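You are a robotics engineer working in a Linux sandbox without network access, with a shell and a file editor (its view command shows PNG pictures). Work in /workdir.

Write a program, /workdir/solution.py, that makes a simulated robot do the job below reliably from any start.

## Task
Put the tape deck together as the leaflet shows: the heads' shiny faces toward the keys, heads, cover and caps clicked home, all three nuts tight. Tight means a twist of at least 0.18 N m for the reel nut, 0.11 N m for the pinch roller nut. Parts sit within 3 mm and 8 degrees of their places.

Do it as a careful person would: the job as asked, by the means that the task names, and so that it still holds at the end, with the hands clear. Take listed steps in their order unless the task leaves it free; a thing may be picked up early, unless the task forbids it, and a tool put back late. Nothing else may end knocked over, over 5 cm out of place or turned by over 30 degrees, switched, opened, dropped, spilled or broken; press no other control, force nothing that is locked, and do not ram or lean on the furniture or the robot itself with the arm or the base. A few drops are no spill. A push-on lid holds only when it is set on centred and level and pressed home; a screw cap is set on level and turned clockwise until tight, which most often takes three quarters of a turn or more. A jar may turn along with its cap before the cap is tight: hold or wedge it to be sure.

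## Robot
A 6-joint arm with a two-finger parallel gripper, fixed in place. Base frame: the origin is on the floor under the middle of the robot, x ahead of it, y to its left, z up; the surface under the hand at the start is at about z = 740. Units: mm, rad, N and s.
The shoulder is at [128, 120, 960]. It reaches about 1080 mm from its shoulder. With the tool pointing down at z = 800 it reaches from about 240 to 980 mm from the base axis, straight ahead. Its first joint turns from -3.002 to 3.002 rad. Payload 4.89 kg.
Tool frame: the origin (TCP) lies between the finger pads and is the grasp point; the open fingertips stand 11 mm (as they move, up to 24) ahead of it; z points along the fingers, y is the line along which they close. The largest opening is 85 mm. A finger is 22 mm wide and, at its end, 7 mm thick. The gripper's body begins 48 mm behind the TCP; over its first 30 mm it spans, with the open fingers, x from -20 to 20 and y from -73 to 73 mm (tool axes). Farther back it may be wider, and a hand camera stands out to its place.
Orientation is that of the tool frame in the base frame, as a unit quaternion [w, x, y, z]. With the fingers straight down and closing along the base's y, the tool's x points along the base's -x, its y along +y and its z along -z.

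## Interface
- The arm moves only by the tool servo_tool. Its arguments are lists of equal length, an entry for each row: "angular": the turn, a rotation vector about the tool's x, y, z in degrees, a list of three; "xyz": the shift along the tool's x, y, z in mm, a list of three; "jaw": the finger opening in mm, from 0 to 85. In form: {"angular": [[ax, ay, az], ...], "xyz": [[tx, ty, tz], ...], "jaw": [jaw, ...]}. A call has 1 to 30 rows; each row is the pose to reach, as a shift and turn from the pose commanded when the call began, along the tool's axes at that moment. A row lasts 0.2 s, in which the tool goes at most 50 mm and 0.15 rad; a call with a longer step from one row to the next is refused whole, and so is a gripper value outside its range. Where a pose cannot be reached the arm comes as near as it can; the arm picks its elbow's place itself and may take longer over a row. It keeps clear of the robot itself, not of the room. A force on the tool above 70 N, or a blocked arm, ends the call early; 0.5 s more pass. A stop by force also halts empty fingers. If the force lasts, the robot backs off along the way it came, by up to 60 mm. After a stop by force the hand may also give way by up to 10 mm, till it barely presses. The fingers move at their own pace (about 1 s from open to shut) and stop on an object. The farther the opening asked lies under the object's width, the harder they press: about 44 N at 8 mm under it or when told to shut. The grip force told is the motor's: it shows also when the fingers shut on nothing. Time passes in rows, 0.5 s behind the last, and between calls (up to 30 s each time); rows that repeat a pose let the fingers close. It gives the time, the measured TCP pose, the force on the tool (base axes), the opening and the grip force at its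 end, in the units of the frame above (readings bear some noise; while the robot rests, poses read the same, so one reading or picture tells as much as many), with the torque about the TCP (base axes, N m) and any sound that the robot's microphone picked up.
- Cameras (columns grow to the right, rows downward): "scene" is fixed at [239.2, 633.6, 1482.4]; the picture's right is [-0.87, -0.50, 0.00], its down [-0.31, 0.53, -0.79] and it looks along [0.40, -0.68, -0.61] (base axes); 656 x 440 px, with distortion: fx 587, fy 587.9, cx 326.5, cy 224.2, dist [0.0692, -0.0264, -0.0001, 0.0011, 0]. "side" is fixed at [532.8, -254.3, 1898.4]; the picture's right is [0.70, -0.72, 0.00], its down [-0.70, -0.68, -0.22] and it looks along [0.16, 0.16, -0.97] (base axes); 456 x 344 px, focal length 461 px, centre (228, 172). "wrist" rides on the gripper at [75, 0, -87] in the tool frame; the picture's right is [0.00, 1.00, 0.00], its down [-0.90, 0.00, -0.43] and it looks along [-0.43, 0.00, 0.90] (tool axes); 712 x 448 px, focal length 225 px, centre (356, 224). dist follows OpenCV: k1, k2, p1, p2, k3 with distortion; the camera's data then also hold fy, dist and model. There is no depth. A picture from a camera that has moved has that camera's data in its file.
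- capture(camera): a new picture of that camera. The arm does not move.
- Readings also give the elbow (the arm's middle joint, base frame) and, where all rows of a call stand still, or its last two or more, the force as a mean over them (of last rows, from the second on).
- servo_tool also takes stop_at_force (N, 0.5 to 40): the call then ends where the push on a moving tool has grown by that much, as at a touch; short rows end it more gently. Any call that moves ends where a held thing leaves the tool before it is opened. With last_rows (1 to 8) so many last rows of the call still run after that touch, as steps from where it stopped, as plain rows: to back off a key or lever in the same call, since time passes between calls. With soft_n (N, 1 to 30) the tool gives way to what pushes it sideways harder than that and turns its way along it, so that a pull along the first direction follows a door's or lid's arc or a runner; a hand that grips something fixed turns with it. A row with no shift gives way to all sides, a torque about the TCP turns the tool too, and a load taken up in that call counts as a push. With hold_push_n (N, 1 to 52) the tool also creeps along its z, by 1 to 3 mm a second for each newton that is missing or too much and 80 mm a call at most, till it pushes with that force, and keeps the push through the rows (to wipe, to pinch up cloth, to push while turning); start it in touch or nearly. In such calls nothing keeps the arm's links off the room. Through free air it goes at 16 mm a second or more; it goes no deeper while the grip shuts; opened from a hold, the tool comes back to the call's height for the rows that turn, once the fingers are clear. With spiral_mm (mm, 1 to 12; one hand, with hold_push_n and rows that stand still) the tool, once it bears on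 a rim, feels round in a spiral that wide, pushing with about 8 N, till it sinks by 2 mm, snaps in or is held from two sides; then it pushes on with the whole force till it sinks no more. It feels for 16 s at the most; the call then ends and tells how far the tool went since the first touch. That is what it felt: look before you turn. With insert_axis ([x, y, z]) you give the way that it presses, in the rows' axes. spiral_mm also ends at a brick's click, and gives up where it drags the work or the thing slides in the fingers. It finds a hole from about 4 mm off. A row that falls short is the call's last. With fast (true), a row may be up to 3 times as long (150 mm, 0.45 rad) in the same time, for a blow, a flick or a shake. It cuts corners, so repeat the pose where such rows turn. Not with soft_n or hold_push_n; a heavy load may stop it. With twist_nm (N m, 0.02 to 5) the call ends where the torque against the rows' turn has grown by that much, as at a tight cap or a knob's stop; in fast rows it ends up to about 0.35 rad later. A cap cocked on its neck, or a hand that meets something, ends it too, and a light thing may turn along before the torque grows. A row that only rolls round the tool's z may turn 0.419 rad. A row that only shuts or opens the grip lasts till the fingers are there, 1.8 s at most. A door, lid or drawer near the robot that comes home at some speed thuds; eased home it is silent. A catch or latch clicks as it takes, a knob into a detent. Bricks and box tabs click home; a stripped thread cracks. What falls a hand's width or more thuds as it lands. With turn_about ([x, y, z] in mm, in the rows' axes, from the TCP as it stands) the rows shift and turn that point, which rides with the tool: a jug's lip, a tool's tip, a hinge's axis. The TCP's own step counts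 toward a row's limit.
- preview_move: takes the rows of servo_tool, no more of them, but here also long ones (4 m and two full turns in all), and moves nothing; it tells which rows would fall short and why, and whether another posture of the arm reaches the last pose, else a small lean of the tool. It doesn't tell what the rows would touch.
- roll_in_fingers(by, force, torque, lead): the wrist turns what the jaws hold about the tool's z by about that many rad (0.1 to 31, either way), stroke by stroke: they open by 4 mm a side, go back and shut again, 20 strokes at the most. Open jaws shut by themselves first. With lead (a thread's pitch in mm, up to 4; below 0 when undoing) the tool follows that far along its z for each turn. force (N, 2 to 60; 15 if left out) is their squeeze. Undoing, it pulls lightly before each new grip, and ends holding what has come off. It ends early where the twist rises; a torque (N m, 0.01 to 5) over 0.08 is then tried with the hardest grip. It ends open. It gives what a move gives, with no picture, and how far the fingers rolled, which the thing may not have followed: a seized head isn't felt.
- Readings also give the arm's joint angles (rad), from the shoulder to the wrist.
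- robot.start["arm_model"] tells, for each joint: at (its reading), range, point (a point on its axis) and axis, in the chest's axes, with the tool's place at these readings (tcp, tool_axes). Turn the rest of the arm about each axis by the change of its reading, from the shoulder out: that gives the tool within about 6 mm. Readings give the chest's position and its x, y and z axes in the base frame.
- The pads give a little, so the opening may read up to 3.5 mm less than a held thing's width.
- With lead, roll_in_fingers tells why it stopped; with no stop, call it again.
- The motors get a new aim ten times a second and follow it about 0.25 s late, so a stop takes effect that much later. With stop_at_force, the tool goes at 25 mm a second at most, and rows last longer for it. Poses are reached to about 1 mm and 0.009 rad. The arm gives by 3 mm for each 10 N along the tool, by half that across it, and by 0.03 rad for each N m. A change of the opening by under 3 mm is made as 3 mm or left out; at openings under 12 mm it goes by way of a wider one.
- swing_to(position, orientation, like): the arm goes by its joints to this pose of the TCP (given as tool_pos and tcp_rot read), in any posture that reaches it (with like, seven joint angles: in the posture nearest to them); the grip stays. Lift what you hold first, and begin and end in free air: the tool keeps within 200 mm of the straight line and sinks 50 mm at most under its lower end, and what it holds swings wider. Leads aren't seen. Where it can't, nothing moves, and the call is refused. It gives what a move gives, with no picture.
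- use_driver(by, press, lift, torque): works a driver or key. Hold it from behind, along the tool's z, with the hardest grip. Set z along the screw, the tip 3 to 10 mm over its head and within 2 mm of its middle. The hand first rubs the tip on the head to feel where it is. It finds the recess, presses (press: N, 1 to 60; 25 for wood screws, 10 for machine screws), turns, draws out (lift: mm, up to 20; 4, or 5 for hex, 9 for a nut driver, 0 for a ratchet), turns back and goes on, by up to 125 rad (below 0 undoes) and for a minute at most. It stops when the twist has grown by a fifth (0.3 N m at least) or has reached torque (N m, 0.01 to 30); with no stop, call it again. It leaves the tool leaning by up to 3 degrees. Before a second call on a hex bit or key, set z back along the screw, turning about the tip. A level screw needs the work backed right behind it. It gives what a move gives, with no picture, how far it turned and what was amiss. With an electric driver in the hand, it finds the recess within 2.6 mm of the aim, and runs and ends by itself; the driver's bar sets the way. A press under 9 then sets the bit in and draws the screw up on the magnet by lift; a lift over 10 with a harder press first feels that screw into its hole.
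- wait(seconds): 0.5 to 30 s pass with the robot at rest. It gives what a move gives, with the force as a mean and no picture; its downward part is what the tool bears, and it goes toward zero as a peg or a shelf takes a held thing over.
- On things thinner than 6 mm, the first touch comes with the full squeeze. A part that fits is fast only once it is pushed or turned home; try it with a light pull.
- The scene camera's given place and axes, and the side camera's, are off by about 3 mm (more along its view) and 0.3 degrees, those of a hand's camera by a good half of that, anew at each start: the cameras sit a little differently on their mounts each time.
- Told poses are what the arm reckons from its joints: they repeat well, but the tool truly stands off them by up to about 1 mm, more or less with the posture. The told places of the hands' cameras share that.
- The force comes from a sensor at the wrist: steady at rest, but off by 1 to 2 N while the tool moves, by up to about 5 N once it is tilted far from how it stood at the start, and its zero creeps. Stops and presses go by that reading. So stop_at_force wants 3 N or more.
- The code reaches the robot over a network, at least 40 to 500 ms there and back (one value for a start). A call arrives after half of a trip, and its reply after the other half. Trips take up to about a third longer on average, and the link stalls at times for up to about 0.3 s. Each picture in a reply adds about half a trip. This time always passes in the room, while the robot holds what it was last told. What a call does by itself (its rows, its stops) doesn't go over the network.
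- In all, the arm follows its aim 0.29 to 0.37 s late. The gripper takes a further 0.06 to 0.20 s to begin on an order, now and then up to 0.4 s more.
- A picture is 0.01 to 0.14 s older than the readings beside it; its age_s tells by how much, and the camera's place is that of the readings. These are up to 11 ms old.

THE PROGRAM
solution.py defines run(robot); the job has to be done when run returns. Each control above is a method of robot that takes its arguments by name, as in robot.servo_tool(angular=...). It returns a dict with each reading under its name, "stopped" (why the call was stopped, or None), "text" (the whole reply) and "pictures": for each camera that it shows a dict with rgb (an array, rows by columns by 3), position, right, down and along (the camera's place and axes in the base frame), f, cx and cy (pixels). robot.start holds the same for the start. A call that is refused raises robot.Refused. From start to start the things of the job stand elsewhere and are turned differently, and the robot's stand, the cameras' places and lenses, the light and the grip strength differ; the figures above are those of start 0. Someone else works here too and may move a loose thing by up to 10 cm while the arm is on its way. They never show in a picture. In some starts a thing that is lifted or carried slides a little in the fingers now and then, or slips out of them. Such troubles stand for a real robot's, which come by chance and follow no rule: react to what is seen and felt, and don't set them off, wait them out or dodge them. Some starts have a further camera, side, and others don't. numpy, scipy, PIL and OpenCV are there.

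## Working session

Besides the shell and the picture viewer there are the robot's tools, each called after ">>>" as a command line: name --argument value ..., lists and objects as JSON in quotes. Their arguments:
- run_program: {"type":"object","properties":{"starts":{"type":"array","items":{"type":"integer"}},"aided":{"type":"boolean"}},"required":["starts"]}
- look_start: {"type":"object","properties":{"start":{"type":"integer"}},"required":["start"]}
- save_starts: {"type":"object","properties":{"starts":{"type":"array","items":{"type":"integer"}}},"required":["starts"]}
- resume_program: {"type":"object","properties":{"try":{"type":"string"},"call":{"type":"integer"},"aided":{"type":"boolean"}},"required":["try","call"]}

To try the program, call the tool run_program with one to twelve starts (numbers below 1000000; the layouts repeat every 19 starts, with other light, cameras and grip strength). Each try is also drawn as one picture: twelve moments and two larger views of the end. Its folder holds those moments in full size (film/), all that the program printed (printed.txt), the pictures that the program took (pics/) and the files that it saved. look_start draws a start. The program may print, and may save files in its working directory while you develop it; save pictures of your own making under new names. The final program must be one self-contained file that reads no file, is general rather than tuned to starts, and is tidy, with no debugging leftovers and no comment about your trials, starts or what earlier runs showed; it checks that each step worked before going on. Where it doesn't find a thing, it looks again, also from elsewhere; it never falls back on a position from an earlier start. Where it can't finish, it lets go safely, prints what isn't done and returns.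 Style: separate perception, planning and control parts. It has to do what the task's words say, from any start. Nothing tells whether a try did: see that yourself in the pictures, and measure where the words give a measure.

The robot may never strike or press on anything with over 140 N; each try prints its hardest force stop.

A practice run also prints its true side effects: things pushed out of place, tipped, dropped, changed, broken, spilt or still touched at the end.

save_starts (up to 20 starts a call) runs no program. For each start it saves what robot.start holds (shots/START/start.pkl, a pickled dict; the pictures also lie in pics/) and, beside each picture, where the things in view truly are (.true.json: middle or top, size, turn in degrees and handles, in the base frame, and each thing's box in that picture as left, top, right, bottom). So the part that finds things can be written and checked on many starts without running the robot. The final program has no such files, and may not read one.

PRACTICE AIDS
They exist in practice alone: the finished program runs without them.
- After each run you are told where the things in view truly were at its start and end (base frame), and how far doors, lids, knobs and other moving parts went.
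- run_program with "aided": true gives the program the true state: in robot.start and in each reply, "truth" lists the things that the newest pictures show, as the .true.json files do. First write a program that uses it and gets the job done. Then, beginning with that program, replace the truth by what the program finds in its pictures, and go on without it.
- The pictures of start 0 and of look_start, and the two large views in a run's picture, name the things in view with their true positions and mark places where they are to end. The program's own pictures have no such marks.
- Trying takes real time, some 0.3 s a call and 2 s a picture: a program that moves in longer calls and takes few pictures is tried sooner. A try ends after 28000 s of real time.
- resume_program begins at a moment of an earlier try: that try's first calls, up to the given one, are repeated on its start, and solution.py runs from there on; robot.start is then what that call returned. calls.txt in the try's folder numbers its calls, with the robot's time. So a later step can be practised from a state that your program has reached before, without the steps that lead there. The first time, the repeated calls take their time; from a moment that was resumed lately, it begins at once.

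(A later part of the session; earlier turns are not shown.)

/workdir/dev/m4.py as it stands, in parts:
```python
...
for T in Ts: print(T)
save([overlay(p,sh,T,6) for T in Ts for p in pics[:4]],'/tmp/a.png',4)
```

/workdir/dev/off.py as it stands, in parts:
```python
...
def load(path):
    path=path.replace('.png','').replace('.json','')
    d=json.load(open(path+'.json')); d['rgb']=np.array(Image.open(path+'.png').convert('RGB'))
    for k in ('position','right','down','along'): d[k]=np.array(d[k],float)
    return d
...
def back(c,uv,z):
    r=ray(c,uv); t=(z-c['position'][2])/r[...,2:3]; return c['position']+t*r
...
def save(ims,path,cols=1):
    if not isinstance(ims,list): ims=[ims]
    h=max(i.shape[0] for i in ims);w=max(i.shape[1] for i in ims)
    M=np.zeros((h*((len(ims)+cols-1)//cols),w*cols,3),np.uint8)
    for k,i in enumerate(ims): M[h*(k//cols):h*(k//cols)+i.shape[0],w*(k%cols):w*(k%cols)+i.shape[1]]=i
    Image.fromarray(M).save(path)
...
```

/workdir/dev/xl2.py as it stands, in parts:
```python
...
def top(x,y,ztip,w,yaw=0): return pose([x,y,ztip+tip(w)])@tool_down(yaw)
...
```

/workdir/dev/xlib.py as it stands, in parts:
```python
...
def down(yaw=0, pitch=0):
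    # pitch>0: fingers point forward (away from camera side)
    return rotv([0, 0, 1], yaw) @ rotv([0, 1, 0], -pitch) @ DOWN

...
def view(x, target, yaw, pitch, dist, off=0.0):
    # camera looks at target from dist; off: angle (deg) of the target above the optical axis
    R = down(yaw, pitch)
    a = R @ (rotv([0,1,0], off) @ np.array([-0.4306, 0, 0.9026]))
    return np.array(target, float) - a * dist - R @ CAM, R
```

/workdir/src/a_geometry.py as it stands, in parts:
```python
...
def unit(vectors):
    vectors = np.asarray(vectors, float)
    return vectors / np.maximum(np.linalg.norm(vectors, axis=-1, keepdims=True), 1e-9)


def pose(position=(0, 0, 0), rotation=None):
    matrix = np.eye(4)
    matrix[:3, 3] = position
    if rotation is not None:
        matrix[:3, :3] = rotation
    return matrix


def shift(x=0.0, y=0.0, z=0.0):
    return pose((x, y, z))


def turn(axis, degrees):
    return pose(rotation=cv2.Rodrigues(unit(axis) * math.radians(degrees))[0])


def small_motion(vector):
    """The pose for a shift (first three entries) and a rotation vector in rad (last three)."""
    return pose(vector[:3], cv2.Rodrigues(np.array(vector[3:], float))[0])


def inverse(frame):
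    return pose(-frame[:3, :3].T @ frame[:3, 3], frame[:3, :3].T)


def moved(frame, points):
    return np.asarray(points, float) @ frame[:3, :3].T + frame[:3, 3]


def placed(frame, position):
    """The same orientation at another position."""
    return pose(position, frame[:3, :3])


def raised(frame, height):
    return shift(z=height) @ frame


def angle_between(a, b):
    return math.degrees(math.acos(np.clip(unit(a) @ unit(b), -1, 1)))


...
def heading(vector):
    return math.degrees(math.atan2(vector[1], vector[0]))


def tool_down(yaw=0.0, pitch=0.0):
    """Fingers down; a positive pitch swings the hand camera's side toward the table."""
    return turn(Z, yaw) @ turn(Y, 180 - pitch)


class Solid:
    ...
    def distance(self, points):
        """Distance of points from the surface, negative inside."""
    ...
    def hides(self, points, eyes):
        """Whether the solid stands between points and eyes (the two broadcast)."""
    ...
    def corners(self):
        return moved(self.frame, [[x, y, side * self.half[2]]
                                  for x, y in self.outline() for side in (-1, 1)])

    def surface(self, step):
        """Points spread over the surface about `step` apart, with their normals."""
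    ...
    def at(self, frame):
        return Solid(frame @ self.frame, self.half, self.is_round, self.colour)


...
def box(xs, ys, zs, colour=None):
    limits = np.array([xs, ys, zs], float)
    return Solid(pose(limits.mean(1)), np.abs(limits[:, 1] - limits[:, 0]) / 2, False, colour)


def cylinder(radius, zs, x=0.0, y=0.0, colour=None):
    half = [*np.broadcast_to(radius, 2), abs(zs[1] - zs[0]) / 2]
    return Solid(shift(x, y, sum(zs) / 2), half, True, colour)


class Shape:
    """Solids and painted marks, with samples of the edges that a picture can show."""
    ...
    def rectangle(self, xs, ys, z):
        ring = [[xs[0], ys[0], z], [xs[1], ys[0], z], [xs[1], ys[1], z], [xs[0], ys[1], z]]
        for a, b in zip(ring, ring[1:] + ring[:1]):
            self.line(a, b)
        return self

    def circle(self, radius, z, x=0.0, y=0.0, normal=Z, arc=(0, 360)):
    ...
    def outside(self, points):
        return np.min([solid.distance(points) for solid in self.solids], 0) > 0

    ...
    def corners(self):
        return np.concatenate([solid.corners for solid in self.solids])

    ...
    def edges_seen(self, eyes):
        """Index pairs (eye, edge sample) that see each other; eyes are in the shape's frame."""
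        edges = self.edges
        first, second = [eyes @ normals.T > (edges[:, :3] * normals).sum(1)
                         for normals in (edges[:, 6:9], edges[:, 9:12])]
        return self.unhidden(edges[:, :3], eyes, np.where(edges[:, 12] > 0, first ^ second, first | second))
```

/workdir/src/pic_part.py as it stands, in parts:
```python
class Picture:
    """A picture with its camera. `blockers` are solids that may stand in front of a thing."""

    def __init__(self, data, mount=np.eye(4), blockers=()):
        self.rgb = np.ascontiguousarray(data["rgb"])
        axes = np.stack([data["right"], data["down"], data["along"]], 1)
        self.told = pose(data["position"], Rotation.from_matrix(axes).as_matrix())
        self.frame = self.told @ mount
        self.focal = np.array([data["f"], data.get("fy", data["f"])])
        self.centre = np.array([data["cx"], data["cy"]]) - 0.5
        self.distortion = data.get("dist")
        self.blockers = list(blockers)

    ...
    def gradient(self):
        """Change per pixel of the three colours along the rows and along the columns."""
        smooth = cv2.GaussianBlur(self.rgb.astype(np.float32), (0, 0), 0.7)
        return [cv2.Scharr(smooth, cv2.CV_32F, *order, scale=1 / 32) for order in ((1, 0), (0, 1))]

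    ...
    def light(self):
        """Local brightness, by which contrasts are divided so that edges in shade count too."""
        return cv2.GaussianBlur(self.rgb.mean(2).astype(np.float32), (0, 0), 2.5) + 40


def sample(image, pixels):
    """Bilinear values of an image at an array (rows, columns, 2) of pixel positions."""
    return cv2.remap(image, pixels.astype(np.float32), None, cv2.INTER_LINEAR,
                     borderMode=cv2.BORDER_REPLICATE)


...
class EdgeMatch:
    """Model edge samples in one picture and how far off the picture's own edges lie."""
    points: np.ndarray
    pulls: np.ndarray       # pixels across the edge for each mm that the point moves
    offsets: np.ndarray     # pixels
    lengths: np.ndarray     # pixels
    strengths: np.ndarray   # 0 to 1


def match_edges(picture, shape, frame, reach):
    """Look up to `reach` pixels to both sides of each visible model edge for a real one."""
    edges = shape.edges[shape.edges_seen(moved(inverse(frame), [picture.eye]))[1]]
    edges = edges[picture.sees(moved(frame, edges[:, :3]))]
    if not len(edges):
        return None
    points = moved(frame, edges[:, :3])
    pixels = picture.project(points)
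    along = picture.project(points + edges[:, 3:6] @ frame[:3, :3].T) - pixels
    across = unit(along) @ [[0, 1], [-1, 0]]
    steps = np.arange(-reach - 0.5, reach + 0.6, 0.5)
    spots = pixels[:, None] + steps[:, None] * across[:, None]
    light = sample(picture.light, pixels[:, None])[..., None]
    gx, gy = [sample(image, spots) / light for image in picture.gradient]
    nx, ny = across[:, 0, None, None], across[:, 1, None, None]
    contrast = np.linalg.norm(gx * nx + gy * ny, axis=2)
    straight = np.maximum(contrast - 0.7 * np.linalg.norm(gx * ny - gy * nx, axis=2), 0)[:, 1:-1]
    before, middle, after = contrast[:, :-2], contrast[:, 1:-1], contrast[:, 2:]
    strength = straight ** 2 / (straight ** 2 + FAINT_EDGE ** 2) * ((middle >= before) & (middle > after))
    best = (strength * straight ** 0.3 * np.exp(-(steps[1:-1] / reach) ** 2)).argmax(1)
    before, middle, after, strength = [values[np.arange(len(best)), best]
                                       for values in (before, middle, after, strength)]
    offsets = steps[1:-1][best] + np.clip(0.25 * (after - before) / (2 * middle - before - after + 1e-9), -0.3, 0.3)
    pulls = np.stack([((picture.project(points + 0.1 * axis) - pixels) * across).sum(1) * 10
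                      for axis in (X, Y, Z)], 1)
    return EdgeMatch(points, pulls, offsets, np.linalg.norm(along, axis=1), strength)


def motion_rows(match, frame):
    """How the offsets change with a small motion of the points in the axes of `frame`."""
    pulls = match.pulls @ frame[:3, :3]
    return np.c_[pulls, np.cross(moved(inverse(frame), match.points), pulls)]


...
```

```bash
cd /workdir; cat > src/b_models.py <<'E'


# =====================================================================================
# Models of the things
# =====================================================================================

# The deck's frame lies on the mat under the deck's middle: x to the right as seen from the
# keys, y away from the keys.
TABLE_HEIGHT = 740.0
MAT = box((-400, 400), (-140, 200), (-9, 0))
STRIPS = [box((-370, -210), (-112, -88), (0, 10)), box((228, 352), (-112, -88), (0, 10))]
CASE = box((-150, 150), (-120, 120), (0, 58.8))
HEAD_PLATE = box((-82, 42), (-72, -34), (58.8, 69))
KEYS = [box((-135.7 + 25 * i, -113.7 + 25 * i), (-112.3, -94.4), (58.8, 64.2)) for i in range(5)]
LEAFLET = box((-260, 260), (0, 60), (-20, 320)).at(shift(0, 218, -9) @ turn(X, -29))
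COLLAR_TOP = 62.0
HEAD_ROW = -53.0


@dataclass(frozen=True)
class Post:
    x: float
    y: float
    collar: float
    radius: float
    top: float

    @property
    def solids(self):
        return [cylinder(self.collar, (58.8, COLLAR_TOP), self.x, self.y),
                cylinder(self.radius, (COLLAR_TOP, self.top), self.x, self.y)]


SPINDLES = [Post(side * 72, 52, 12, 4, 97) for side in (-1, 1)]
GUIDE_POSTS = [Post(side * 126, -50, 6, 3, 84) for side in (-1, 1)]
CAPSTAN = Post(66, -46, 6, 3, 83.5)
PINCH_POST = Post(74, -72, 7, 3, 86)
POSTS = SPINDLES + GUIDE_POSTS + [CAPSTAN, PINCH_POST]
GROUND = [MAT, *STRIPS, CASE, HEAD_PLATE]
FITTINGS = KEYS + [solid for post in POSTS for solid in post.solids]


def deck_shape(step):
    shape = Shape([HEAD_PLATE] + [post.solids[0] for post in POSTS], step,
                  hidden=[CASE, *KEYS] + [post.solids[1] for post in POSTS])
    shape.rectangle((-147, 147), (-90, 117), 59).rectangle((95, 135), (-112.5, -94), 59)
    for key in KEYS:
        shape.rectangle(*[key.frame[i, 3] + key.half[i] * np.array([-1, 1]) for i in (0, 1)], 64.2)
    for x in (-48, -20, 8):
        shape.rectangle((x - 7, x + 7), (-71, -66), 69)
        shape.circle(1.7, 69, x - 4.5, HEAD_ROW).circle(1.7, 69, x + 4.5, HEAD_ROW)
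    return shape.circle(2.7, 69, -73, HEAD_ROW).circle(2.7, 69, 33, HEAD_ROW)


DECK = deck_shape(2.5)

HAND_CAMERA = np.array([75.0, 0, -87])
WIDEST = 85.0


def finger_length(opening):
    """How far the fingertips stand ahead of the tool's origin."""
    return float(np.interp(opening, [0, 14, 28, 41, 54, 70, 85], [23.8, 24.4, 23.7, 22.3, 20.2, 16.5, 11.1]))


@lru_cache(None)
def hand_shape(opening):
    """The gripper in the tool's frame."""
    tip, inner = finger_length(opening), opening / 2
    links = max(62, inner + 32)
    solids = [box((-20, 20), (-links, links), (-98, tip - 64)), cylinder(40, (-170, -88)),
              box((-54, -30), (-18, 18), (-122, -78))]
    for side in (-1, 1):
        for width, across, along in ((11, (0, 7.3), (-38, 0)), (11.5, (6, 13.5), (-34, -8)),
                                     (14, (3, 22), (-42, -28)), (20, (0, 32), (-66, -42))):
            solids.append(box((-width, width), side * (inner + np.array(across)), tip + np.array(along)))
    return Shape(solids, 4.0)


CAMERA_HOUSING = box((-15, 15), (-16, 16), (-26, 3)).at(pose(HAND_CAMERA) @ turn(Y, -25.5))
E
cat > src/c1_picture.py <<'E'


# =====================================================================================
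# Perception
# =====================================================================================

FAINT_EDGE = 0.035   # relative contrast per pixel that counts as half an edge
DIRECTIONS = 8


class Picture:
    """A picture with its camera. `blockers` are solids that may stand in front of a thing."""

    def __init__(self, data, mount=np.eye(4), blockers=()):
        self.rgb = np.ascontiguousarray(data["rgb"])
        axes = np.stack([data["right"], data["down"], data["along"]], 1)
        self.told = pose(data["position"], Rotation.from_matrix(axes).as_matrix())
        self.frame = self.told @ mount
        self.focal = np.array([data["f"], data.get("fy", data["f"])])
        self.centre = np.array([data["cx"], data["cy"]]) - 0.5
        self.distortion = data.get("dist")
        self.blockers = list(blockers)

    @property
    def eye(self):
        return self.frame[:3, 3]

    def project(self, points):
        local = (points - self.eye) @ self.frame[:3, :3]
        flat = np.clip(local[..., :2] / np.maximum(local[..., 2:], 1e-3), -4, 4)
        if self.distortion is not None:
            square = np.minimum((flat ** 2).sum(-1, keepdims=True), 1.5)
            flat = flat * (1 + self.distortion[0] * square + self.distortion[1] * square ** 2)
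        return flat * self.focal + self.centre

    def inside(self, pixels, border=2):
        size = np.array(self.rgb.shape[1::-1])
        return ((pixels >= border) & (pixels < size - 1 - border)).all(-1)

    def sees(self, points):
        seen = self.inside(self.project(points))
        for solid in self.blockers:
            seen[seen] = ~solid.hides(points[seen], self.eye)
        return seen

    @cached_property
    def gradient(self):
        """Change per pixel of the three colours along the rows and along the columns."""
        smooth = cv2.GaussianBlur(self.rgb.astype(np.float32), (0, 0), 0.7)
        return [cv2.Scharr(smooth, cv2.CV_32F, *order, scale=1 / 32) for order in ((1, 0), (0, 1))]

    @cached_property
    def light(self):
        """Local brightness, by which contrasts are divided so that edges in shade count too."""
        return cv2.GaussianBlur(self.rgb.mean(2).astype(np.float32), (0, 0), 2.5) + 40

    @cached_property
    def edge_maps(self):
        """For each direction, how surely an edge running that way passes near each pixel."""
        gx, gy = self.gradient
        xx, xy, yy = [(a * b).sum(2) / self.light ** 2 for a, b in ((gx, gx), (gx, gy), (gy, gy))]
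        maps = []
        for angle in np.arange(DIRECTIONS) * math.pi / DIRECTIONS:
            c, s = math.cos(angle), math.sin(angle)
            along = np.maximum(c * c * xx + 2 * c * s * xy + s * s * yy, 0)
            straight = np.maximum(np.sqrt(np.maximum(xx + yy - along, 0)) - np.sqrt(along), 0) ** 2
            maps.append(cv2.GaussianBlur(straight / (straight + FAINT_EDGE ** 2), (0, 0), 1.0))
        return np.array(maps)


def sample(image, pixels):
    """Bilinear values of an image at an array (rows, columns, 2) of pixel positions."""
    return cv2.remap(image, pixels.astype(np.float32), None, cv2.INTER_LINEAR,
                     borderMode=cv2.BORDER_REPLICATE)


def visible_edges(picture, shape, frame):
    """Points and tangents, in the base frame, of the model's edge samples that are in view."""
    edges = shape.edges[shape.edges_seen(moved(inverse(frame), [picture.eye]))[1]]
    points = moved(frame, edges[:, :3])
    seen = picture.sees(points)
    return points[seen], edges[seen, 3:6] @ frame[:3, :3].T


def edge_support(pictures, shape, frame, offsets):
    """The share of the model's edges that the pictures show, for each shift of the model."""
    found, total = np.zeros(len(offsets)), 1e-6
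    for picture in pictures:
        points, tangents = visible_edges(picture, shape, frame)
        along = picture.project(points + tangents) - picture.project(points)
        direction = np.round(np.arctan2(along[:, 1], along[:, 0]) * DIRECTIONS / np.pi).astype(int)
        pixels = np.round(picture.project(points + offsets[:, None])).astype(int)
        columns, rows = np.clip(pixels, 0, np.array(picture.rgb.shape[1::-1]) - 1).transpose(2, 0, 1)
        lengths = np.linalg.norm(along, axis=1)
        found += picture.edge_maps[direction % DIRECTIONS, rows, columns] @ lengths
        total += lengths.sum()
    return found / total


@dataclass
class EdgeMatch:
    """Model edge samples in one picture and how far off the picture's own edges lie."""
    points: np.ndarray
    pulls: np.ndarray       # pixels across the edge for each mm that the point moves
    offsets: np.ndarray     # pixels
    lengths: np.ndarray     # pixels
    strengths: np.ndarray   # 0 to 1
    reach: float

    @property
    def weights(self):
        return self.strengths * np.minimum(self.lengths, 3) / (1 + (self.offsets / (0.35 * self.reach)) ** 2)

    def rows(self, frame):
        """How the offsets change with a small motion of the points in the axes of `frame`."""
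        pulls = self.pulls @ frame[:3, :3]
        return np.c_[pulls, np.cross(moved(inverse(frame), self.points), pulls)]


def match_edges(picture, shape, frame, reach):
    """Look up to `reach` pixels to both sides of each visible model edge for a real one."""
    points, tangents = visible_edges(picture, shape, frame)
    if not len(points):
        return EdgeMatch(points, points, *np.zeros((3, 0)), reach)
    pixels = picture.project(points)
    along = picture.project(points + tangents) - pixels
    across = unit(along) @ [[0, 1], [-1, 0]]
    steps = np.arange(-reach - 0.5, reach + 0.6, 0.5)
    spots = pixels[:, None] + steps[:, None] * across[:, None]
    light = sample(picture.light, pixels[:, None])[..., None]
    gx, gy = [sample(image, spots) / light for image in picture.gradient]
    nx, ny = across[:, 0, None, None], across[:, 1, None, None]
    contrast = np.linalg.norm(gx * nx + gy * ny, axis=2)
    straight = np.maximum(contrast - 0.7 * np.linalg.norm(gx * ny - gy * nx, axis=2), 0)[:, 1:-1]
    before, middle, after = contrast[:, :-2], contrast[:, 1:-1], contrast[:, 2:]
    strength = straight ** 2 / (straight ** 2 + FAINT_EDGE ** 2) * ((middle >= before) & (middle > after))
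    best = (strength * straight ** 0.3 * np.exp(-(steps[1:-1] / reach) ** 2)).argmax(1)
    before, middle, after, strength = [values[np.arange(len(best)), best]
                                       for values in (before, middle, after, strength)]
    peak = np.clip(0.25 * (after - before) / (2 * middle - before - after + 1e-9), -0.3, 0.3)
    pulls = np.stack([((picture.project(points + 0.1 * axis) - pixels) * across).sum(1) * 10
                      for axis in (X, Y, Z)], 1)
    return EdgeMatch(points, pulls, steps[1:-1][best] + peak, np.linalg.norm(along, axis=1), strength, reach)


def least_squares(rows, matches, stiffness, drift=0.0):
    """The step that best removes the offsets; `stiffness` pulls `drift` + step toward zero."""
    rows, stiffness = np.concatenate(rows), np.array(stiffness, float)
    weights = np.concatenate([match.weights for match in matches])
    offsets = np.concatenate([match.offsets for match in matches])
    return np.linalg.solve(rows.T @ (rows * weights[:, None]) + np.diag(stiffness),
                           rows.T @ (weights * offsets) - stiffness * drift)


def fitted(pictures, shape, frame, reaches=(3, 2, 1.5, 1.5), stiffness=(1, 1, 1, 100, 100, 100), axes=None):
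    """The pose moved onto the pictures' edges; `stiffness` holds for motions in the frame `axes`."""
    for reach in reaches:
        basis = frame if axes is None else placed(axes, frame[:3, 3])
        matches = [match_edges(picture, shape, frame, reach) for picture in pictures]
        step = least_squares([match.rows(basis) for match in matches], matches, stiffness)
        frame = basis @ small_motion(step) @ inverse(basis) @ frame
    return frame


def edge_fit(pictures, shape, frame):
    """The share of the model's edges that lie closely on edges of the pictures."""
    matches = [match_edges(picture, shape, frame, 1.5) for picture in pictures]
    found = sum((m.lengths * m.strengths * np.exp(-(m.offsets / 0.8) ** 2)).sum() for m in matches)
    return found / (sum(m.lengths.sum() for m in matches) + 20)


def grid(xs, ys, z=0.0):
    """Points (rows, columns, 3) of a level grid."""
    x, y = np.meshgrid(xs, ys)
    return np.stack([x, y, z + np.zeros_like(x, float)], -1)


def offsets_around(radius, step):
    ticks = np.arange(-round(radius / step), round(radius / step) + 1) * step
    offsets = grid(ticks, ticks).reshape(-1, 3)
    return offsets[np.linalg.norm(offsets, axis=1) <= 1.1 * radius]


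def spot_deck(pictures):
    """The deck's rough pose, from the green of the mat and the white of its top."""
    cell, mat_height = 8.0, TABLE_HEIGHT + 2 * MAT.half[2]
    xs, ys = np.arange(-1100, 1500, cell), np.arange(-1300, 1300, cell)
    green, white = np.zeros((2, len(ys), len(xs)), np.float32)
    for picture in pictures:
        rgb = picture.rgb.astype(np.float32)
        greenness = np.clip(10 * (rgb[..., 1] - rgb[..., 0]) / (rgb[..., 1] + rgb[..., 0] + 20), -1, 1)
        whiteness = np.clip(5 * (rgb.min(2) / (rgb.max(2) + 40) - 0.5), -1, 1)
        for total, image, height in ((green, greenness, 0), (white, whiteness, 2 * CASE.half[2])):
            points = grid(xs, ys, mat_height + height)
            total += sample(image, picture.project(points)) * picture.sees(points)
    ticks = np.arange(-64, 65) * cell
    best = (-np.inf, None)
    for yaw in range(0, 360, 3):
        points = moved(turn(Z, -yaw), grid(ticks, ticks, -1))
        on_mat, near_mat = MAT.distance(points) < 0, MAT.distance(points) < 50
        on_case = CASE.distance(points + 2 * Z) < 0
        score = (cv2.filter2D(green, -1, (2.0 * (on_mat & ~on_case) - near_mat).astype(np.float32))
                 + cv2.filter2D(white, -1, (on_case * np.sign(points[..., 1] + 90)).astype(np.float32)))
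        row, column = np.unravel_index(score.argmax(), score.shape)
        if score[row, column] > best[0]:
            best = (score[row, column], shift(xs[column], ys[row], mat_height) @ turn(Z, yaw))
    return best[1]


def calibrate(pictures, deck):
    """The deck's pose and the hand camera's offset on its mount, from views all round."""
    offsets = offsets_around(24, 2.0)
    trials = [deck @ shift(z=rise) @ turn(Z, yaw) for yaw in np.arange(-4, 4.1, 1.0) for rise in (-8, -4, 0, 4, 8)]
    support = np.array([edge_support(pictures, deck_shape(10.0), trial, offsets) for trial in trials[:0]] or
                       [edge_support(pictures, ROUGH_DECK, trial, offsets) for trial in trials])
    trial, offset = np.unravel_index(support.argmax(), support.shape)
    deck, mount = pose(offsets[offset]) @ trials[trial], np.zeros(6)
    for reach in (5, 4, 3, 2, 2, 1.5, 1.5, 1.5):
        matches = [match_edges(picture, DECK, deck, reach) for picture in pictures]
        rows = [np.c_[match.rows(deck), -match.rows(picture.frame)] for match, picture in zip(matches, pictures)]
        step = least_squares(rows, matches, [1, 1, 1, 1e12, 1e12, 1] + [2] * 3 + [1e6] * 3, np.r_[[0] * 6, mount])
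        deck, mount = deck @ small_motion(step[:6]), mount + step[6:]
        for picture in pictures:
            picture.frame = picture.told @ small_motion(mount)
    return deck, small_motion(mount)
E
python - <<'E'
import re
p='/workdir/src/c1_picture.py'; s=open(p).read()
s=s.replace("""    support = np.array([edge_support(pictures, deck_shape(10.0), trial, offsets) for trial in trials[:0]] or
                       [edge_support(pictures, ROUGH_DECK, trial, offsets) for trial in trials])""","""    support = np.array([edge_support(pictures, ROUGH_DECK, trial, offsets) for trial in trials])""")
open(p,'w').write(s)
p='/workdir/src/b_models.py'; s=open(p).read()
s=s.replace("DECK = deck_shape(2.5)","DECK, ROUGH_DECK = deck_shape(2.5), deck_shape(10.0)")
open(p,'w').write(s)
E
rm src/pic_part.py
cat > dev/t_deck.py <<'E'
import pickle,time,json
for f in ('a_geometry','b_models','c1_picture'): exec(open(f'/workdir/src/{f}.py').read())
for s in range(19):
    d=pickle.load(open(f'/workdir/shots/{s}/start.pkl','rb')); t=time.time()
    D=spot_deck([Picture(d['pictures']['scene'])])
    print(s,D[:3,3],round(heading(D[:3,0])),round(time.time()-t,1))
E
python dev/t_deck.py
```

```text
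0 [780. -68. 749.] -90 1.8
1 [788. -28. 749.] -90 1.8
2 [732.  76. 749.] -90 1.7
3 [564. 468. 749.] -45 1.8
4 [796. -20. 749.] -90 1.8
5 [740. -28. 749.] -90 1.8
6 [780.  36. 749.] -90 1.8
7 [532. 572. 749.] -45 1.9
8 [684.  28. 749.] -90 1.8
9 [676.  28. 749.] -90 1.8
10 [628. -20. 749.] -90 1.8
11 [692. -76. 749.] -90 1.9
12 [692. -20. 749.] -90 1.8
13 [732.  28. 749.] -90 1.8
14 [732. -84. 749.] -90 1.8
15 [732. -20. 749.] -90 1.9
16 [684. -20. 749.] -90 1.8
17 [692. -20. 749.] -90 1.8
18 [780.  28. 749.] -90 1.8
```

```bash
cd /workdir; cat > src/d1_space.py <<'E'


# =====================================================================================
# Planning
# =====================================================================================

SHOULDER = np.array([60.0, 0, 960])   # where the arm's first two axes cross
UPPER_ARM, FOREARM, WRIST_SIDE, WRIST_LINK, TOOL_LENGTH = 425.0, 392.0, 134.0, 100.0, 242.0
ROLL_LIMIT = 170.0
STEEPEST = 60.0                       # the tool's largest lean


class Posture:
    """How the arm stands, elbow up, with the tool at a position and pointing one way."""

    def __init__(self, position, direction):
        self.wrist = position - TOOL_LENGTH * direction
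        offset = self.wrist - SHOULDER
        radius = math.hypot(*offset[:2])
        swing = math.atan2(offset[1], offset[0]) - math.asin(min(1, WRIST_SIDE / radius))
        self.sideways = np.array([-math.sin(swing), math.cos(swing), 0])
        self.link = unit(np.cross(direction, self.sideways))
        self.unrolled = pose(position, np.stack([-self.link, np.cross(self.link, direction), direction], 1))
        self.forearm_end = self.wrist - WRIST_LINK * self.link - WRIST_SIDE * self.sideways
        self.span = np.linalg.norm(self.forearm_end - SHOULDER)
        self.possible = 220 < self.span < UPPER_ARM + FOREARM - 9 and radius > 280

    def roll(self, tool):
        return heading(self.unrolled[:3, :3].T @ tool[:3, 0])

    def balls(self):
        """Centres and radii of balls that cover the wrist and the forearm."""
        outward = unit(self.forearm_end - SHOULDER)
        along = (UPPER_ARM ** 2 - FOREARM ** 2 + self.span ** 2) / (2 * self.span)
        elbow = SHOULDER + along * outward + math.sqrt(UPPER_ARM ** 2 - along ** 2) * np.cross(outward, self.sideways)
        centres = [self.wrist + 55 * self.unrolled[:3, 2], self.wrist, self.wrist - WRIST_LINK * self.link]
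        centres += [self.forearm_end + share * (elbow - self.forearm_end) for share in (0, 0.2, 0.4, 0.6)]
        return np.array(centres), np.array([55, 70, 70, 70, 60, 60, 60])


def posture_of(tool):
    return Posture(tool[:3, 3], tool[:3, 2])


def roll_of(tool):
    return posture_of(tool).roll(tool)


def lean_of(tool):
    return angle_between(tool[:3, 2], -Z)


def reachable(tool):
    posture = posture_of(tool)
    return posture.possible and abs(posture.roll(tool)) < ROLL_LIMIT and lean_of(tool) <= STEEPEST


def twist_between(a, b):
    return cv2.Rodrigues(a[:3, :3].T @ b[:3, :3])[0].ravel()


def stretch(start, end, step=45.0, step_angle=7.5):
    """Tool poses from `start` (left out) to `end` on a straight line, within the wrist's range."""
    twist, rolls = twist_between(start, end), (roll_of(start), roll_of(end))
    is_plain = np.linalg.norm(twist) < 0.3 and abs(rolls[1] - rolls[0]) < 180

    def at(share):
        position = start[:3, 3] + share * (end[:3, 3] - start[:3, 3])
        if is_plain:
            return placed(start @ small_motion([0, 0, 0, *share * twist]), position)
        direction = unit(start[:3, 2] + share * (end[:3, 2] - start[:3, 2]))
        return Posture(position, direction).unrolled @ turn(Z, rolls[0] + share * (rolls[1] - rolls[0]))

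    count = max(1, math.ceil(np.linalg.norm(end[:3, 3] - start[:3, 3]) / step))
    while True:
        poses = [at(i / count) for i in range(count + 1)]
        largest = math.degrees(max(np.linalg.norm(twist_between(a, b)) for a, b in zip(poses, poses[1:])))
        if largest <= step_angle:
            return poses[1:]
        count = math.ceil(count * largest / step_angle)


@lru_cache(None)
def hand_points(opening):
    """Points on the hand, and how far each should stay from things: the more, the farther back."""
    hand = hand_shape(opening)
    points = [hand.edges[:, :3], CAMERA_HOUSING.surface(6)[0], CAMERA_HOUSING.corners]
    for solid in hand.solids:
        spots, normals = solid.surface(8)
        points += [spots[hand.outside(spots + normals)], solid.corners[:8]]
    points = np.concatenate(points)
    return points, 0.6 + 0.04 * (finger_length(opening) - points[:, 2])


class Space:
    """A set of solids above the table, for telling how near something comes to them."""

    def __init__(self, solids, floor):
        self.solids, self.floor = list(solids), floor
        self.lows = np.array([solid.corners.min(0) for solid in self.solids])
        self.highs = np.array([solid.corners.max(0) for solid in self.solids])

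    def gap(self, points, margins=0.0, enough=25.0):
        """The least distance, less the points' margins; only values below `enough` are exact."""
        margins = np.broadcast_to(margins, len(points))
        gap, reach = min(enough, (points[:, 2] - margins).min() - self.floor), enough + margins.max()
        lows, highs = self.lows - reach, self.highs + reach
        for i in np.nonzero(((lows < points.max(0)) & (highs > points.min(0))).all(1))[0]:
            near = ((points > lows[i]) & (points < highs[i])).all(1)
            if near.any():
                gap = min(gap, (self.solids[i].distance(points[near]) - margins[near]).min())
        return gap

    def hand_gap(self, tool, opening, load=None, enough=25.0):
        """The gap left by the arm, the hand and the points `load` that it carries (tool frame)."""
        if not reachable(tool):
            return -np.inf
        points, margins = hand_points(round(opening))
        gaps = [self.gap(moved(tool, points), margins, enough), self.gap(*posture_of(tool).balls(), enough)]
        if load is not None:
            gaps.append(self.gap(moved(tool, load), 0, enough))
        return min(gaps)

    def route(self, start, end, opening, load=None, margin=14.0):
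        """Corner poses of the lowest clear way: up, across and down. None if there is none."""
        def is_clear(a, b, needed):
            return all(self.hand_gap(tool, opening, load, needed + 1) > needed for tool in stretch(a, b, 15))

        if is_clear(start, end, margin):
            return [end]
        lowest = min(start[2, 3], end[2, 3])
        for height in np.arange(lowest + 20, self.floor + 420, 20):
            first, second = [raised(tool, max(0, height - tool[2, 3])) for tool in (start, end)]
            if is_clear(first, second, margin):
                if is_clear(start, first, -1.5) and is_clear(second, end, -1.5):
                    return [first, second, end]
                return None
        return None


def hand_at(eye, yaw, pitch=0.0):
    """The tool pose that brings the hand camera to `eye`."""
    tool = tool_down(yaw, pitch)
    return placed(tool, eye - tool[:3, :3] @ HAND_CAMERA)


def overhead_view(space, target, yaw, height):
    """A pose from which `target` lies in the middle of the view ahead of the fingers."""
    for pitch in (-6, 8, 20, 32):
        eye = target + moved(turn(Z, yaw), [-height * math.tan(math.radians(pitch + 4)), 0, height])
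        tool = hand_at(eye, yaw, pitch)
        if space.hand_gap(tool, WIDEST) > 20:
            return tool
    return None


def deck_views(space, deck):
    """Views of the deck from four sides and two heights."""
    ahead = heading(deck[:3, 3] - SHOULDER) - 12
    views = [overhead_view(space, moved(deck, [0, -35, 60]), ahead + yaw, height)
             for yaw, height in ((-130, 230), (-45, 170), (45, 230), (130, 170))]
    return [view for view in views if view is not None]


def table_views(space, deck, height=290.0):
    """Views that between them show all of the table round the deck, most of it twice or more."""
    views = []
    for row, y in enumerate((100, -90, -280)):
        for x in np.array([-430, -150, 150, 430]) * (-1) ** row:
            views.append(overhead_view(space, moved(deck, [x, y, 0]), heading(deck[:3, 1]), height))
    return [view for view in views if view is not None]
E
cat > src/e1_arm.py <<'E'


# =====================================================================================
# Control
# =====================================================================================

MOST_ROWS = 30


class Arm:
    """The robot's calls, in terms of tool poses in the base frame."""

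    def __init__(self, robot):
        self.robot = robot
        self.mount = np.eye(4)
        self.sounds = []
        self.note(robot.start)
        self.opening = float(np.clip(self.gap, 0, WIDEST))

    def note(self, reply):
        w, x, y, z = reply["tcp_rot"]
        self.tool = pose(reply["tool_pos"], Rotation.from_quat([x, y, z, w]).as_matrix())
        self.gap, self.stopped = reply["finger_gap"], reply.get("stopped")
        self.force = np.array(reply.get("mean force", reply["contact_force"]))
        self.reply = reply
        if reply.get("heard"):
            self.sounds.append(str(reply["heard"]))

    def send(self, poses, **options):
        steps = [inverse(self.tool) @ tool for tool in poses]
        self.note(self.robot.servo_tool(
            angular=[np.degrees(twist_between(np.eye(4), step)).tolist() for step in steps],
            xyz=[step[:3, 3].tolist() for step in steps], jaw=[self.opening] * len(steps), **options))

    def follow(self, corners, step=45.0, **options):
        """Go through the corner poses; tells whether the last one was reached."""
        rows, last = [], self.tool
        for corner in corners:
            if not np.allclose(corner, last, atol=1e-3):
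                rows += ([last] if rows else []) + stretch(last, corner, step)
                last = corner
        rows = rows or [last]
        for first in range(0, len(rows), MOST_ROWS):
            self.send(rows[first:first + MOST_ROWS], **options)
            if self.stopped:
                return False
        return np.linalg.norm(self.tool[:3, 3] - last[:3, 3]) < 4

    def set_fingers(self, opening):
        self.opening = float(np.clip(opening, 0, WIDEST))
        self.send([self.tool])

    def look(self):
        data = self.robot.capture(camera="wrist")["pictures"]["wrist"]
        hand = hand_shape(round(float(np.clip(self.gap, 0, WIDEST))))
        return Picture(data, self.mount, [solid.at(self.tool) for solid in hand.solids])
E
cat > dev/g1.py <<'E'
import pickle
def run(robot):
    arm=Arm(robot)
    deck=spot_deck([Picture(robot.start['pictures']['scene'])])
    def space(): return Space([s.at(deck) for s in GROUND+FITTINGS+[LEAFLET]], deck[2,3]-9)
    log=[]
    def shots(views,tag):
        out=[]
        for v in views:
            r=space().route(arm.tool,v,85)
            ok=r is not None and arm.follow(r)
            if not ok: print('fail',tag,r is None,arm.stopped,arm.reply['text'][-200:]); continue
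            out.append(arm.look()); log.append((tag,arm.tool,arm.gap))
        return out
    pics=shots(deck_views(space(),deck),'deck')
    deck,arm.mount=calibrate(pics,deck)
    print(np.round(deck[:3,3],2),round(heading(deck[:3,0]),2),np.round(arm.mount[:3,3],2),np.round(np.degrees(twist_between(np.eye(4),arm.mount)),2),len(pics),round(edge_fit(pics,DECK,deck),2))
    print(len(shots(table_views(space(),deck),'table')))
    pickle.dump((deck,arm.mount,log),open('log.pkl','wb'))
E
cat src/a_geometry.py src/b_models.py src/c1_picture.py src/d1_space.py src/e1_arm.py dev/g1.py > solution.py
python - <<'E'
exec(open('/workdir/solution.py').read())
import time
deck=shift(786,-70,749)@turn(Z,-90)
sp=Space([s.at(deck) for s in GROUND+FITTINGS+[LEAFLET]], deck[2,3]-9)
T=pose([560.7,-127.3,1015.3])@tool_down(0); print(roll_of(T), np.degrees(-0.511), posture_of(T).balls()[0], len(hand_points(85)[0]))
t=time.time()
for v in deck_views(sp,deck)+table_views(sp,deck):
    r=sp.route(T,v,85); print(np.round(v[:3,3]),round(lean_of(v)),round(roll_of(v)),r and len(r),len(stretch(T,v))); T=v
print(time.time()-t)
E
```

```text
-29.29777507465669 -29.278143331185067 [[ 560.7        -127.3        1202.3       ]
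 [ 560.7        -127.3        1257.3       ]
 [ 473.49117244  -78.36514131 1257.3       ]
 [ 407.91846179 -195.22497024 1257.3       ]
 [ 343.22104724 -158.92177792 1282.65513316]
 [ 278.52363268 -122.61858559 1308.01026631]
 [ 213.82621813  -86.31539327 1333.36539947]] 3094
[ 689. -109.  945.] 6 124 1 20
[ 784. -133.  885.] 6 40 1 12
[816. -36. 945.] 6 -39 1 13
[724.  -4. 885.] 6 -123 1 12
[857. 360. 983.] 20 16 1 17
[911.  80. 963.] 8 -4 1 7
[ 911. -220.  963.] 8 -24 1 7
[ 857. -500.  983.] 20 -42 1 7
[ 721. -500.  963.] 8 -48 1 4
[ 772. -220.  945.] 6 -27 1 7
[772.  80. 945.] 6 -4 1 7
[772. 360. 945.] 6 17 1 7
[582. 360. 945.] 6 21 1 5
[582.  80. 945.] 6 -6 1 7
[ 582. -220.  945.] 6 -35 1 7
[ 582. -500.  945.] 6 -53 1 7
0.1589062213897705
```

>>> run_program --starts '[0,7,8,13]' --aided true

```text
start 0: the program ran to its end; ended at 54 s after 32 calls; force stops 0; side effects: none; picture: runs/010_start0/film.png
truly, at the start (base frame, mm): reel platter middle [817.0, 152.0, 754.0], turned -90.0 degrees; supply reel middle [913.0, 252.0, 755.0], turned -90.0 degrees; guide roller middle [565.0, -15.0, 747.0], turned -17.0 degrees; reel platter middle [535.0, -144.0, 745.0], turned 98.0 degrees; take-up reel middle [913.0, -392.0, 755.0], turned -90.0 degrees; guide roller middle [646.0, -452.0, 756.0], turned -128.0 degrees; capstan sleeve middle [650.0, 256.0, 759.0], turned -61.0 degrees; pinch roller middle [598.0, -109.0, 746.0], turned 12.0 degrees; reel nut middle [803.0, 275.0, 757.0], turned -90.0 degrees; roller cap middle [719.0, 124.0, 755.0], turned -111.0 degrees; reel nut middle [594.0, -369.0, 748.0], turned -121.0 degrees; roller cap middle [551.0, -231.0, 746.0], turned 138.0 degrees; erase head middle [631.0, 107.0, 751.0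], turned 180.0 degrees; record head middle [596.0, 175.0, 748.0], turned -101.0 degrees; playback head middle [585.0, 137.0, 748.0], turned 56.0 degrees; head cover middle [685.0, -360.0, 767.0], turned -90.0 degrees
truly, at the end (base frame, mm): reel platter middle [817.0, 152.0, 754.0], turned -90.0 degrees; supply reel middle [913.0, 252.0, 755.0], turned -90.0 degrees; guide roller middle [565.0, -15.0, 747.0], turned -17.0 degrees; reel platter middle [535.0, -144.0, 745.0], turned 98.0 degrees; take-up reel middle [913.0, -392.0, 755.0], turned -90.0 degrees; guide roller middle [646.0, -452.0, 756.0], turned -128.0 degrees; capstan sleeve middle [650.0, 256.0, 759.0], turned -61.0 degrees; pinch roller middle [598.0, -109.0, 746.0], turned 12.0 degrees; reel nut middle [803.0, 275.0, 757.0], turned -90.0 degrees; roller cap middle [719.0, 124.0, 755.0], turned -111.0 degrees; reel nut middle [594.0, -369.0, 748.0], turned -121.0 degrees; roller cap middle [551.0, -231.0, 746.0], turned 138.0 degrees; erase head middle [631.0, 107.0, 751.0], turned 180.0 degrees; record head middle [596.0, 175.0, 748.0], turned -101.0 degrees; playback head middle [585.0, 137.0, 748.0], turned 56.0 degrees; head cover middle [685.0, -360.0, 767.0], turned -90.0 degrees
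[785.93 -70.61 748.38] -90.0 [1.41 0.33 0.2 ] [-0.07  0.1   0.01] 4 0.74
12

start 7: the program ran to its end; ended at 48 s after 32 calls; force stops 0; side effects: none; picture: runs/010_start7/film.png
truly, at the start (base frame, mm): reel platter middle [399.0, 756.0, 754.0], turned -45.0 degrees; supply reel middle [396.0, 895.0, 755.0], turned -45.0 degrees; guide roller middle [124.0, 559.0, 747.0], turned 139.0 degrees; reel platter middle [713.0, 442.0, 754.0], turned -45.0 degrees; take-up reel middle [852.0, 439.0, 755.0], turned -45.0 degrees; guide roller middle [764.0, 290.0, 756.0], turned -45.0 degrees; capstan sleeve middle [241.0, 701.0, 759.0], turned 72.0 degrees; pinch roller middle [489.0, 303.0, 746.0], turned 174.0 degrees; reel nut middle [302.0, 833.0, 757.0], turned -45.0 degrees; roller cap middle [283.0, 547.0, 746.0], turned 128.0 degrees; reel nut middle [758.0, 205.0, 748.0], turned 23.0 degrees; roller cap middle [725.0, 329.0, 755.0], turned -45.0 degrees; erase head middle [337.0, 639.0, 757.0], turned -174.0 degrees; record head middle [280.0, 653.0, 757.0], turned -138.0 degrees; playback head middle [301.0, 616.0, 757.0], turned -126.0 degrees; head cover middle [604.0, 250.0, 756.0], turned -53.0 degrees
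truly, at the end (base frame, mm): reel platter middle [399.0, 756.0, 754.0], turned -45.0 degrees; supply reel middle [396.0, 895.0, 755.0], turned -45.0 degrees; guide roller middle [124.0, 559.0, 747.0], turned 139.0 degrees; reel platter middle [713.0, 442.0, 754.0], turned -45.0 degrees; take-up reel middle [852.0, 439.0, 755.0], turned -45.0 degrees; guide roller middle [764.0, 290.0, 756.0], turned -45.0 degrees; capstan sleeve middle [241.0, 701.0, 759.0], turned 72.0 degrees; pinch roller middle [489.0, 303.0, 746.0], turned 174.0 degrees; reel nut middle [302.0, 833.0, 757.0], turned -45.0 degrees; roller cap middle [283.0, 547.0, 746.0], turned 128.0 degrees; reel nut middle [758.0, 205.0, 748.0], turned 23.0 degrees; roller cap middle [725.0, 329.0, 755.0], turned -45.0 degrees; erase head middle [337.0, 639.0, 757.0], turned -174.0 degrees; record head middle [280.0, 653.0, 757.0], turned -138.0 degrees; playback head middle [301.0, 616.0, 757.0], turned -126.0 degrees; head cover middle [604.0, 250.0, 756.0], turned -53.0 degrees
[533.88 577.22 749.6 ] -44.97 [-0.42 -2.51 -0.7 ] [-0.1  -0.   -0.02] 4 0.72
12

start 8: the program ran to its end; ended at 57 s after 32 calls; force stops 0; side effects: none; picture: runs/010_start8/film.png
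truly, at the start (base frame, mm): reel platter middle [717.0, 252.0, 754.0], turned -90.0 degrees; supply reel middle [813.0, 352.0, 755.0], turned -90.0 degrees; guide roller middle [550.0, 452.0, 747.0], turned 118.0 degrees; reel platter middle [717.0, -192.0, 754.0], turned -90.0 degrees; take-up reel middle [813.0, -292.0, 755.0], turned -90.0 degrees; guide roller middle [548.0, -222.0, 756.0], turned 126.0 degrees; capstan sleeve middle [507.0, 232.0, 750.0], turned -158.0 degrees; pinch roller middle [551.0, -314.0, 755.0], turned -64.0 degrees; reel nut middle [703.0, 375.0, 757.0], turned -90.0 degrees; roller cap middle [572.0, 223.0, 755.0], turned 23.0 degrees; reel nut middle [612.0, -395.0, 748.0], turned 10.0 degrees; roller cap middle [612.0, -340.0, 755.0], turned 75.0 degrees; erase head middle [531.0, 288.0, 749.0], turned 158.0 degrees; record head middle [491.0, 167.0, 748.0], turned 45.0 degrees; playback head middle [516.0, 383.0, 748.0], turned 104.0 degrees; head cover middle [487.0, -26.0, 755.0], turned 38.0 degrees
truly, at the end (base frame, mm): reel platter middle [717.0, 252.0, 754.0], turned -90.0 degrees; supply reel middle [813.0, 352.0, 755.0], turned -90.0 degrees; guide roller middle [550.0, 452.0, 747.0], turned 118.0 degrees; reel platter middle [717.0, -192.0, 754.0], turned -90.0 degrees; take-up reel middle [813.0, -292.0, 755.0], turned -90.0 degrees; guide roller middle [548.0, -222.0, 756.0], turned 126.0 degrees; capstan sleeve middle [507.0, 232.0, 750.0], turned -158.0 degrees; pinch roller middle [551.0, -314.0, 755.0], turned -64.0 degrees; reel nut middle [703.0, 375.0, 757.0], turned -90.0 degrees; roller cap middle [572.0, 223.0, 755.0], turned 23.0 degrees; reel nut middle [612.0, -395.0, 748.0], turned 10.0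 degrees; roller cap middle [612.0, -340.0, 755.0], turned 75.0 degrees; erase head middle [531.0, 288.0, 749.0], turned 158.0 degrees; record head middle [491.0, 167.0, 748.0], turned 45.0 degrees; playback head middle [516.0, 383.0, 748.0], turned 104.0 degrees; head cover middle [487.0, -26.0, 755.0], turned 38.0 degrees
[684.74  30.63 750.9 ] -89.91 [-0.07 -0.77 -0.57] [ 0.15 -0.1  -0.05] 4 0.79
12

start 13: the program ran to its end; ended at 56 s after 32 calls; force stops 0; side effects: none; picture: runs/010_start13/film.png
truly, at the start (base frame, mm): reel platter middle [767.0, 252.0, 754.0], turned -90.0 degrees; supply reel middle [863.0, 352.0, 755.0], turned -90.0 degrees; guide roller middle [604.0, 388.0, 756.0], turned 100.0 degrees; reel platter middle [767.0, -192.0, 754.0], turned -90.0 degrees; take-up reel middle [863.0, -292.0, 755.0], turned -90.0 degrees; guide roller middle [571.0, -71.0, 747.0], turned 139.0 degrees; capstan sleeve middle [496.0, 310.0, 750.0], turned 88.0 degrees; pinch roller middle [586.0, -352.0, 751.0], turned 122.0 degrees; reel nut middle [753.0, 375.0, 757.0], turned -90.0 degrees; roller cap middle [655.0, 208.0, 755.0], turned -148.0 degrees; reel nut middle [518.0, -148.0, 748.0], turned 94.0 degrees; roller cap middle [674.0, -397.0, 746.0], turned -175.0 degrees; erase head middle [543.0, 361.0, 748.0], turned -46.0 degrees; record head middle [554.0, 161.0, 748.0], turned -135.0 degrees; playback head middle [594.0, 216.0, 757.0], turned 168.0 degrees; head cover middle [581.0, -252.0, 756.0], turned 94.0 degrees
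truly, at the end (base frame, mm): reel platter middle [767.0, 252.0, 754.0], turned -90.0 degrees; supply reel middle [863.0, 352.0, 755.0], turned -90.0 degrees; guide roller middle [604.0, 388.0, 756.0], turned 100.0 degrees; reel platter middle [767.0, -192.0, 754.0], turned -90.0 degrees; take-up reel middle [863.0, -292.0, 755.0], turned -90.0 degrees; guide roller middle [571.0, -71.0, 747.0], turned 139.0 degrees; capstan sleeve middle [496.0, 310.0, 750.0], turned 88.0 degrees; pinch roller middle [586.0, -352.0, 751.0], turned 122.0 degrees; reel nut middle [753.0, 375.0, 757.0], turned -90.0 degrees; roller cap middle [655.0, 208.0, 755.0], turned -148.0 degrees; reel nut middle [518.0, -148.0, 748.0], turned 94.0 degrees; roller cap middle [674.0, -397.0, 746.0], turned -175.0 degrees; erase head middle [543.0, 361.0, 748.0], turned -46.0 degrees; record head middle [554.0, 161.0, 748.0], turned -135.0 degrees; playback head middle [594.0, 216.0, 757.0], turned 168.0 degrees; head cover middle [581.0, -252.0, 756.0], turned 94.0 degrees
[735.4   28.93 742.43] -90.18 [ 0.13 -1.4  -0.51] [-0.    0.17  0.08] 4 0.76
12
```

```bash
cd /workdir; for d in runs/01[0-3]*; do echo $d; cat $d/printed.txt; stat -c %y $d/pics/000_wrist.png $d/film.png $(ls $d/pics/*wrist.png | sed -n '2p;$p'); done
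```

```text
runs/010_start0
[785.93 -70.61 748.38] -90.0 [1.41 0.33 0.2 ] [-0.07  0.1   0.01] 4 0.74
12
1970-01-01 00:00:00.000000000 +0000
1970-01-01 00:00:00.000000000 +0000
1970-01-01 00:00:00.000000000 +0000
1970-01-01 00:00:00.000000000 +0000
runs/010_start13
[735.4   28.93 742.43] -90.18 [ 0.13 -1.4  -0.51] [-0.    0.17  0.08] 4 0.76
12
1970-01-01 00:00:00.000000000 +0000
1970-01-01 00:00:00.000000000 +0000
1970-01-01 00:00:00.000000000 +0000
1970-01-01 00:00:00.000000000 +0000
runs/010_start7
[533.88 577.22 749.6 ] -44.97 [-0.42 -2.51 -0.7 ] [-0.1  -0.   -0.02] 4 0.72
12
1970-01-01 00:00:00.000000000 +0000
1970-01-01 00:00:00.000000000 +0000
1970-01-01 00:00:00.000000000 +0000
1970-01-01 00:00:00.000000000 +0000
runs/010_start8
[684.74  30.63 750.9 ] -89.91 [-0.07 -0.77 -0.57] [ 0.15 -0.1  -0.05] 4 0.79
12
1970-01-01 00:00:00.000000000 +0000
1970-01-01 00:00:00.000000000 +0000
1970-01-01 00:00:00.000000000 +0000
1970-01-01 00:00:00.000000000 +0000
```

```bash
cd /workdir; cat > dev/lib.py <<'E'
import pickle,time,json,glob,sys,os
for f in sorted(glob.glob('/workdir/src/[a-e]*.py')): exec(compile(open(f).read(),f,'exec'))
sys.path.insert(0,'/workdir/dev')
from off import load, save
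np.set_printoptions(suppress=True,precision=2,linewidth=200)
def loadrun(d):
    d=glob.glob(f'/workdir/runs/{d}')[0]
    deck,mount,log=pickle.load(open(d+'/log.pkl','rb'))
    fs=sorted(glob.glob(d+'/pics/*wrist.png'))[1:]
    out=[]
    for f,l in zip(fs,log):
        p=Picture(load(f),mount,[s.at(l[1]) for s in hand_shape(round(min(85,l[2]))).solids]); p.tag=l[0]; p.file=f; p.log=l; out.append(p)
    return deck,mount,out
def overlay(p,sh,T,sc=8,w=32,c=None,h=None):
    c=p.project(T[:3,3] if c is None else c); h=h or w; x0,y0=int(c[0])-w,int(c[1])-h
    im=cv2.warpAffine(p.rgb,np.array([[sc,0,-x0*sc],[0,sc,-y0*sc]],float),(int(2*w*sc),int(2*h*sc)),flags=cv2.INTER_CUBIC)
    if sh is not None:
      for q in (p.project(visible_edges(p,sh,T)[0])-[x0,y0])*sc:
        if 0<=q[0]<im.shape[1]-1 and 0<=q[1]<im.shape[0]-1: im[int(q[1]):int(q[1])+1+(sc>3),int(q[0]):int(q[0])+1+(sc>3)]=(0,255,0)
    return im
def S(step=2.03): return Shape([],step,hidden=[box((0,1),(0,1),(-999,-998))])
E
cat > dev/t1.py <<'E'
exec(open('/workdir/dev/lib.py').read())
for s in (0,7,8,13):
    deck,mount,ps=loadrun(f'010_start{s}')
    D=placed(deck,[*deck[:2,3],749]); out=[]
    for p in ps: p.blockers+=[CASE.at(deck)]
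    for name,sh,B in (('mat',S(5).rectangle((-400,400),(-140,200),0),D),('top',S().rectangle((-147,147),(-90,117),59),deck),('plate',S().rectangle((-82,42),(-72,-34),69),deck),('sp',S().circle(12,62,-72,52).circle(12,62,72,52),deck)):
        T=fitted(ps,sh,B,(3,2,1.5,1.5,1.5),(1,1,1,1e12,1e12,1e12)); out.append(f'{name} {(inverse(D)@T)[:3,3]} {edge_fit(ps,sh,T):.2f}')
    print(s,*out)
save([overlay(p,DECK,deck,2,300,h=150,c=moved(deck,[0,0,60])) for p in ps[:2]],'/tmp/a.png',1)
E
python dev/t1.py
```

```text
0 mat [ 1.15 -0.11 -0.3 ] 0.50 top [ 0.26 -0.02 -0.73] 0.81 plate [-0.08  0.09 -0.84] 0.55 sp [ 0.13 -0.24 -0.61] 0.52
7 mat [ 1.   -0.16 -0.86] 0.50 top [-0.    0.14  0.16] 0.00 plate [-0.18 -0.01  0.31] 0.58 sp [-0.08 -0.14  0.25] 0.52
8 mat [-0.09 -0.44  0.51] 0.48 top [0.14 0.   1.73] 0.77 plate [-0.01 -0.11  1.31] 0.52 sp [ 0.24 -0.25  1.54] 0.51
13 mat [ 0.46  0.16 -2.65] 0.32 top [ 0.23  0.07 -6.64] 0.73 plate [ 0.    0.02 -6.84] 0.51 sp [-0.03  0.51 -6.75] 0.49
```

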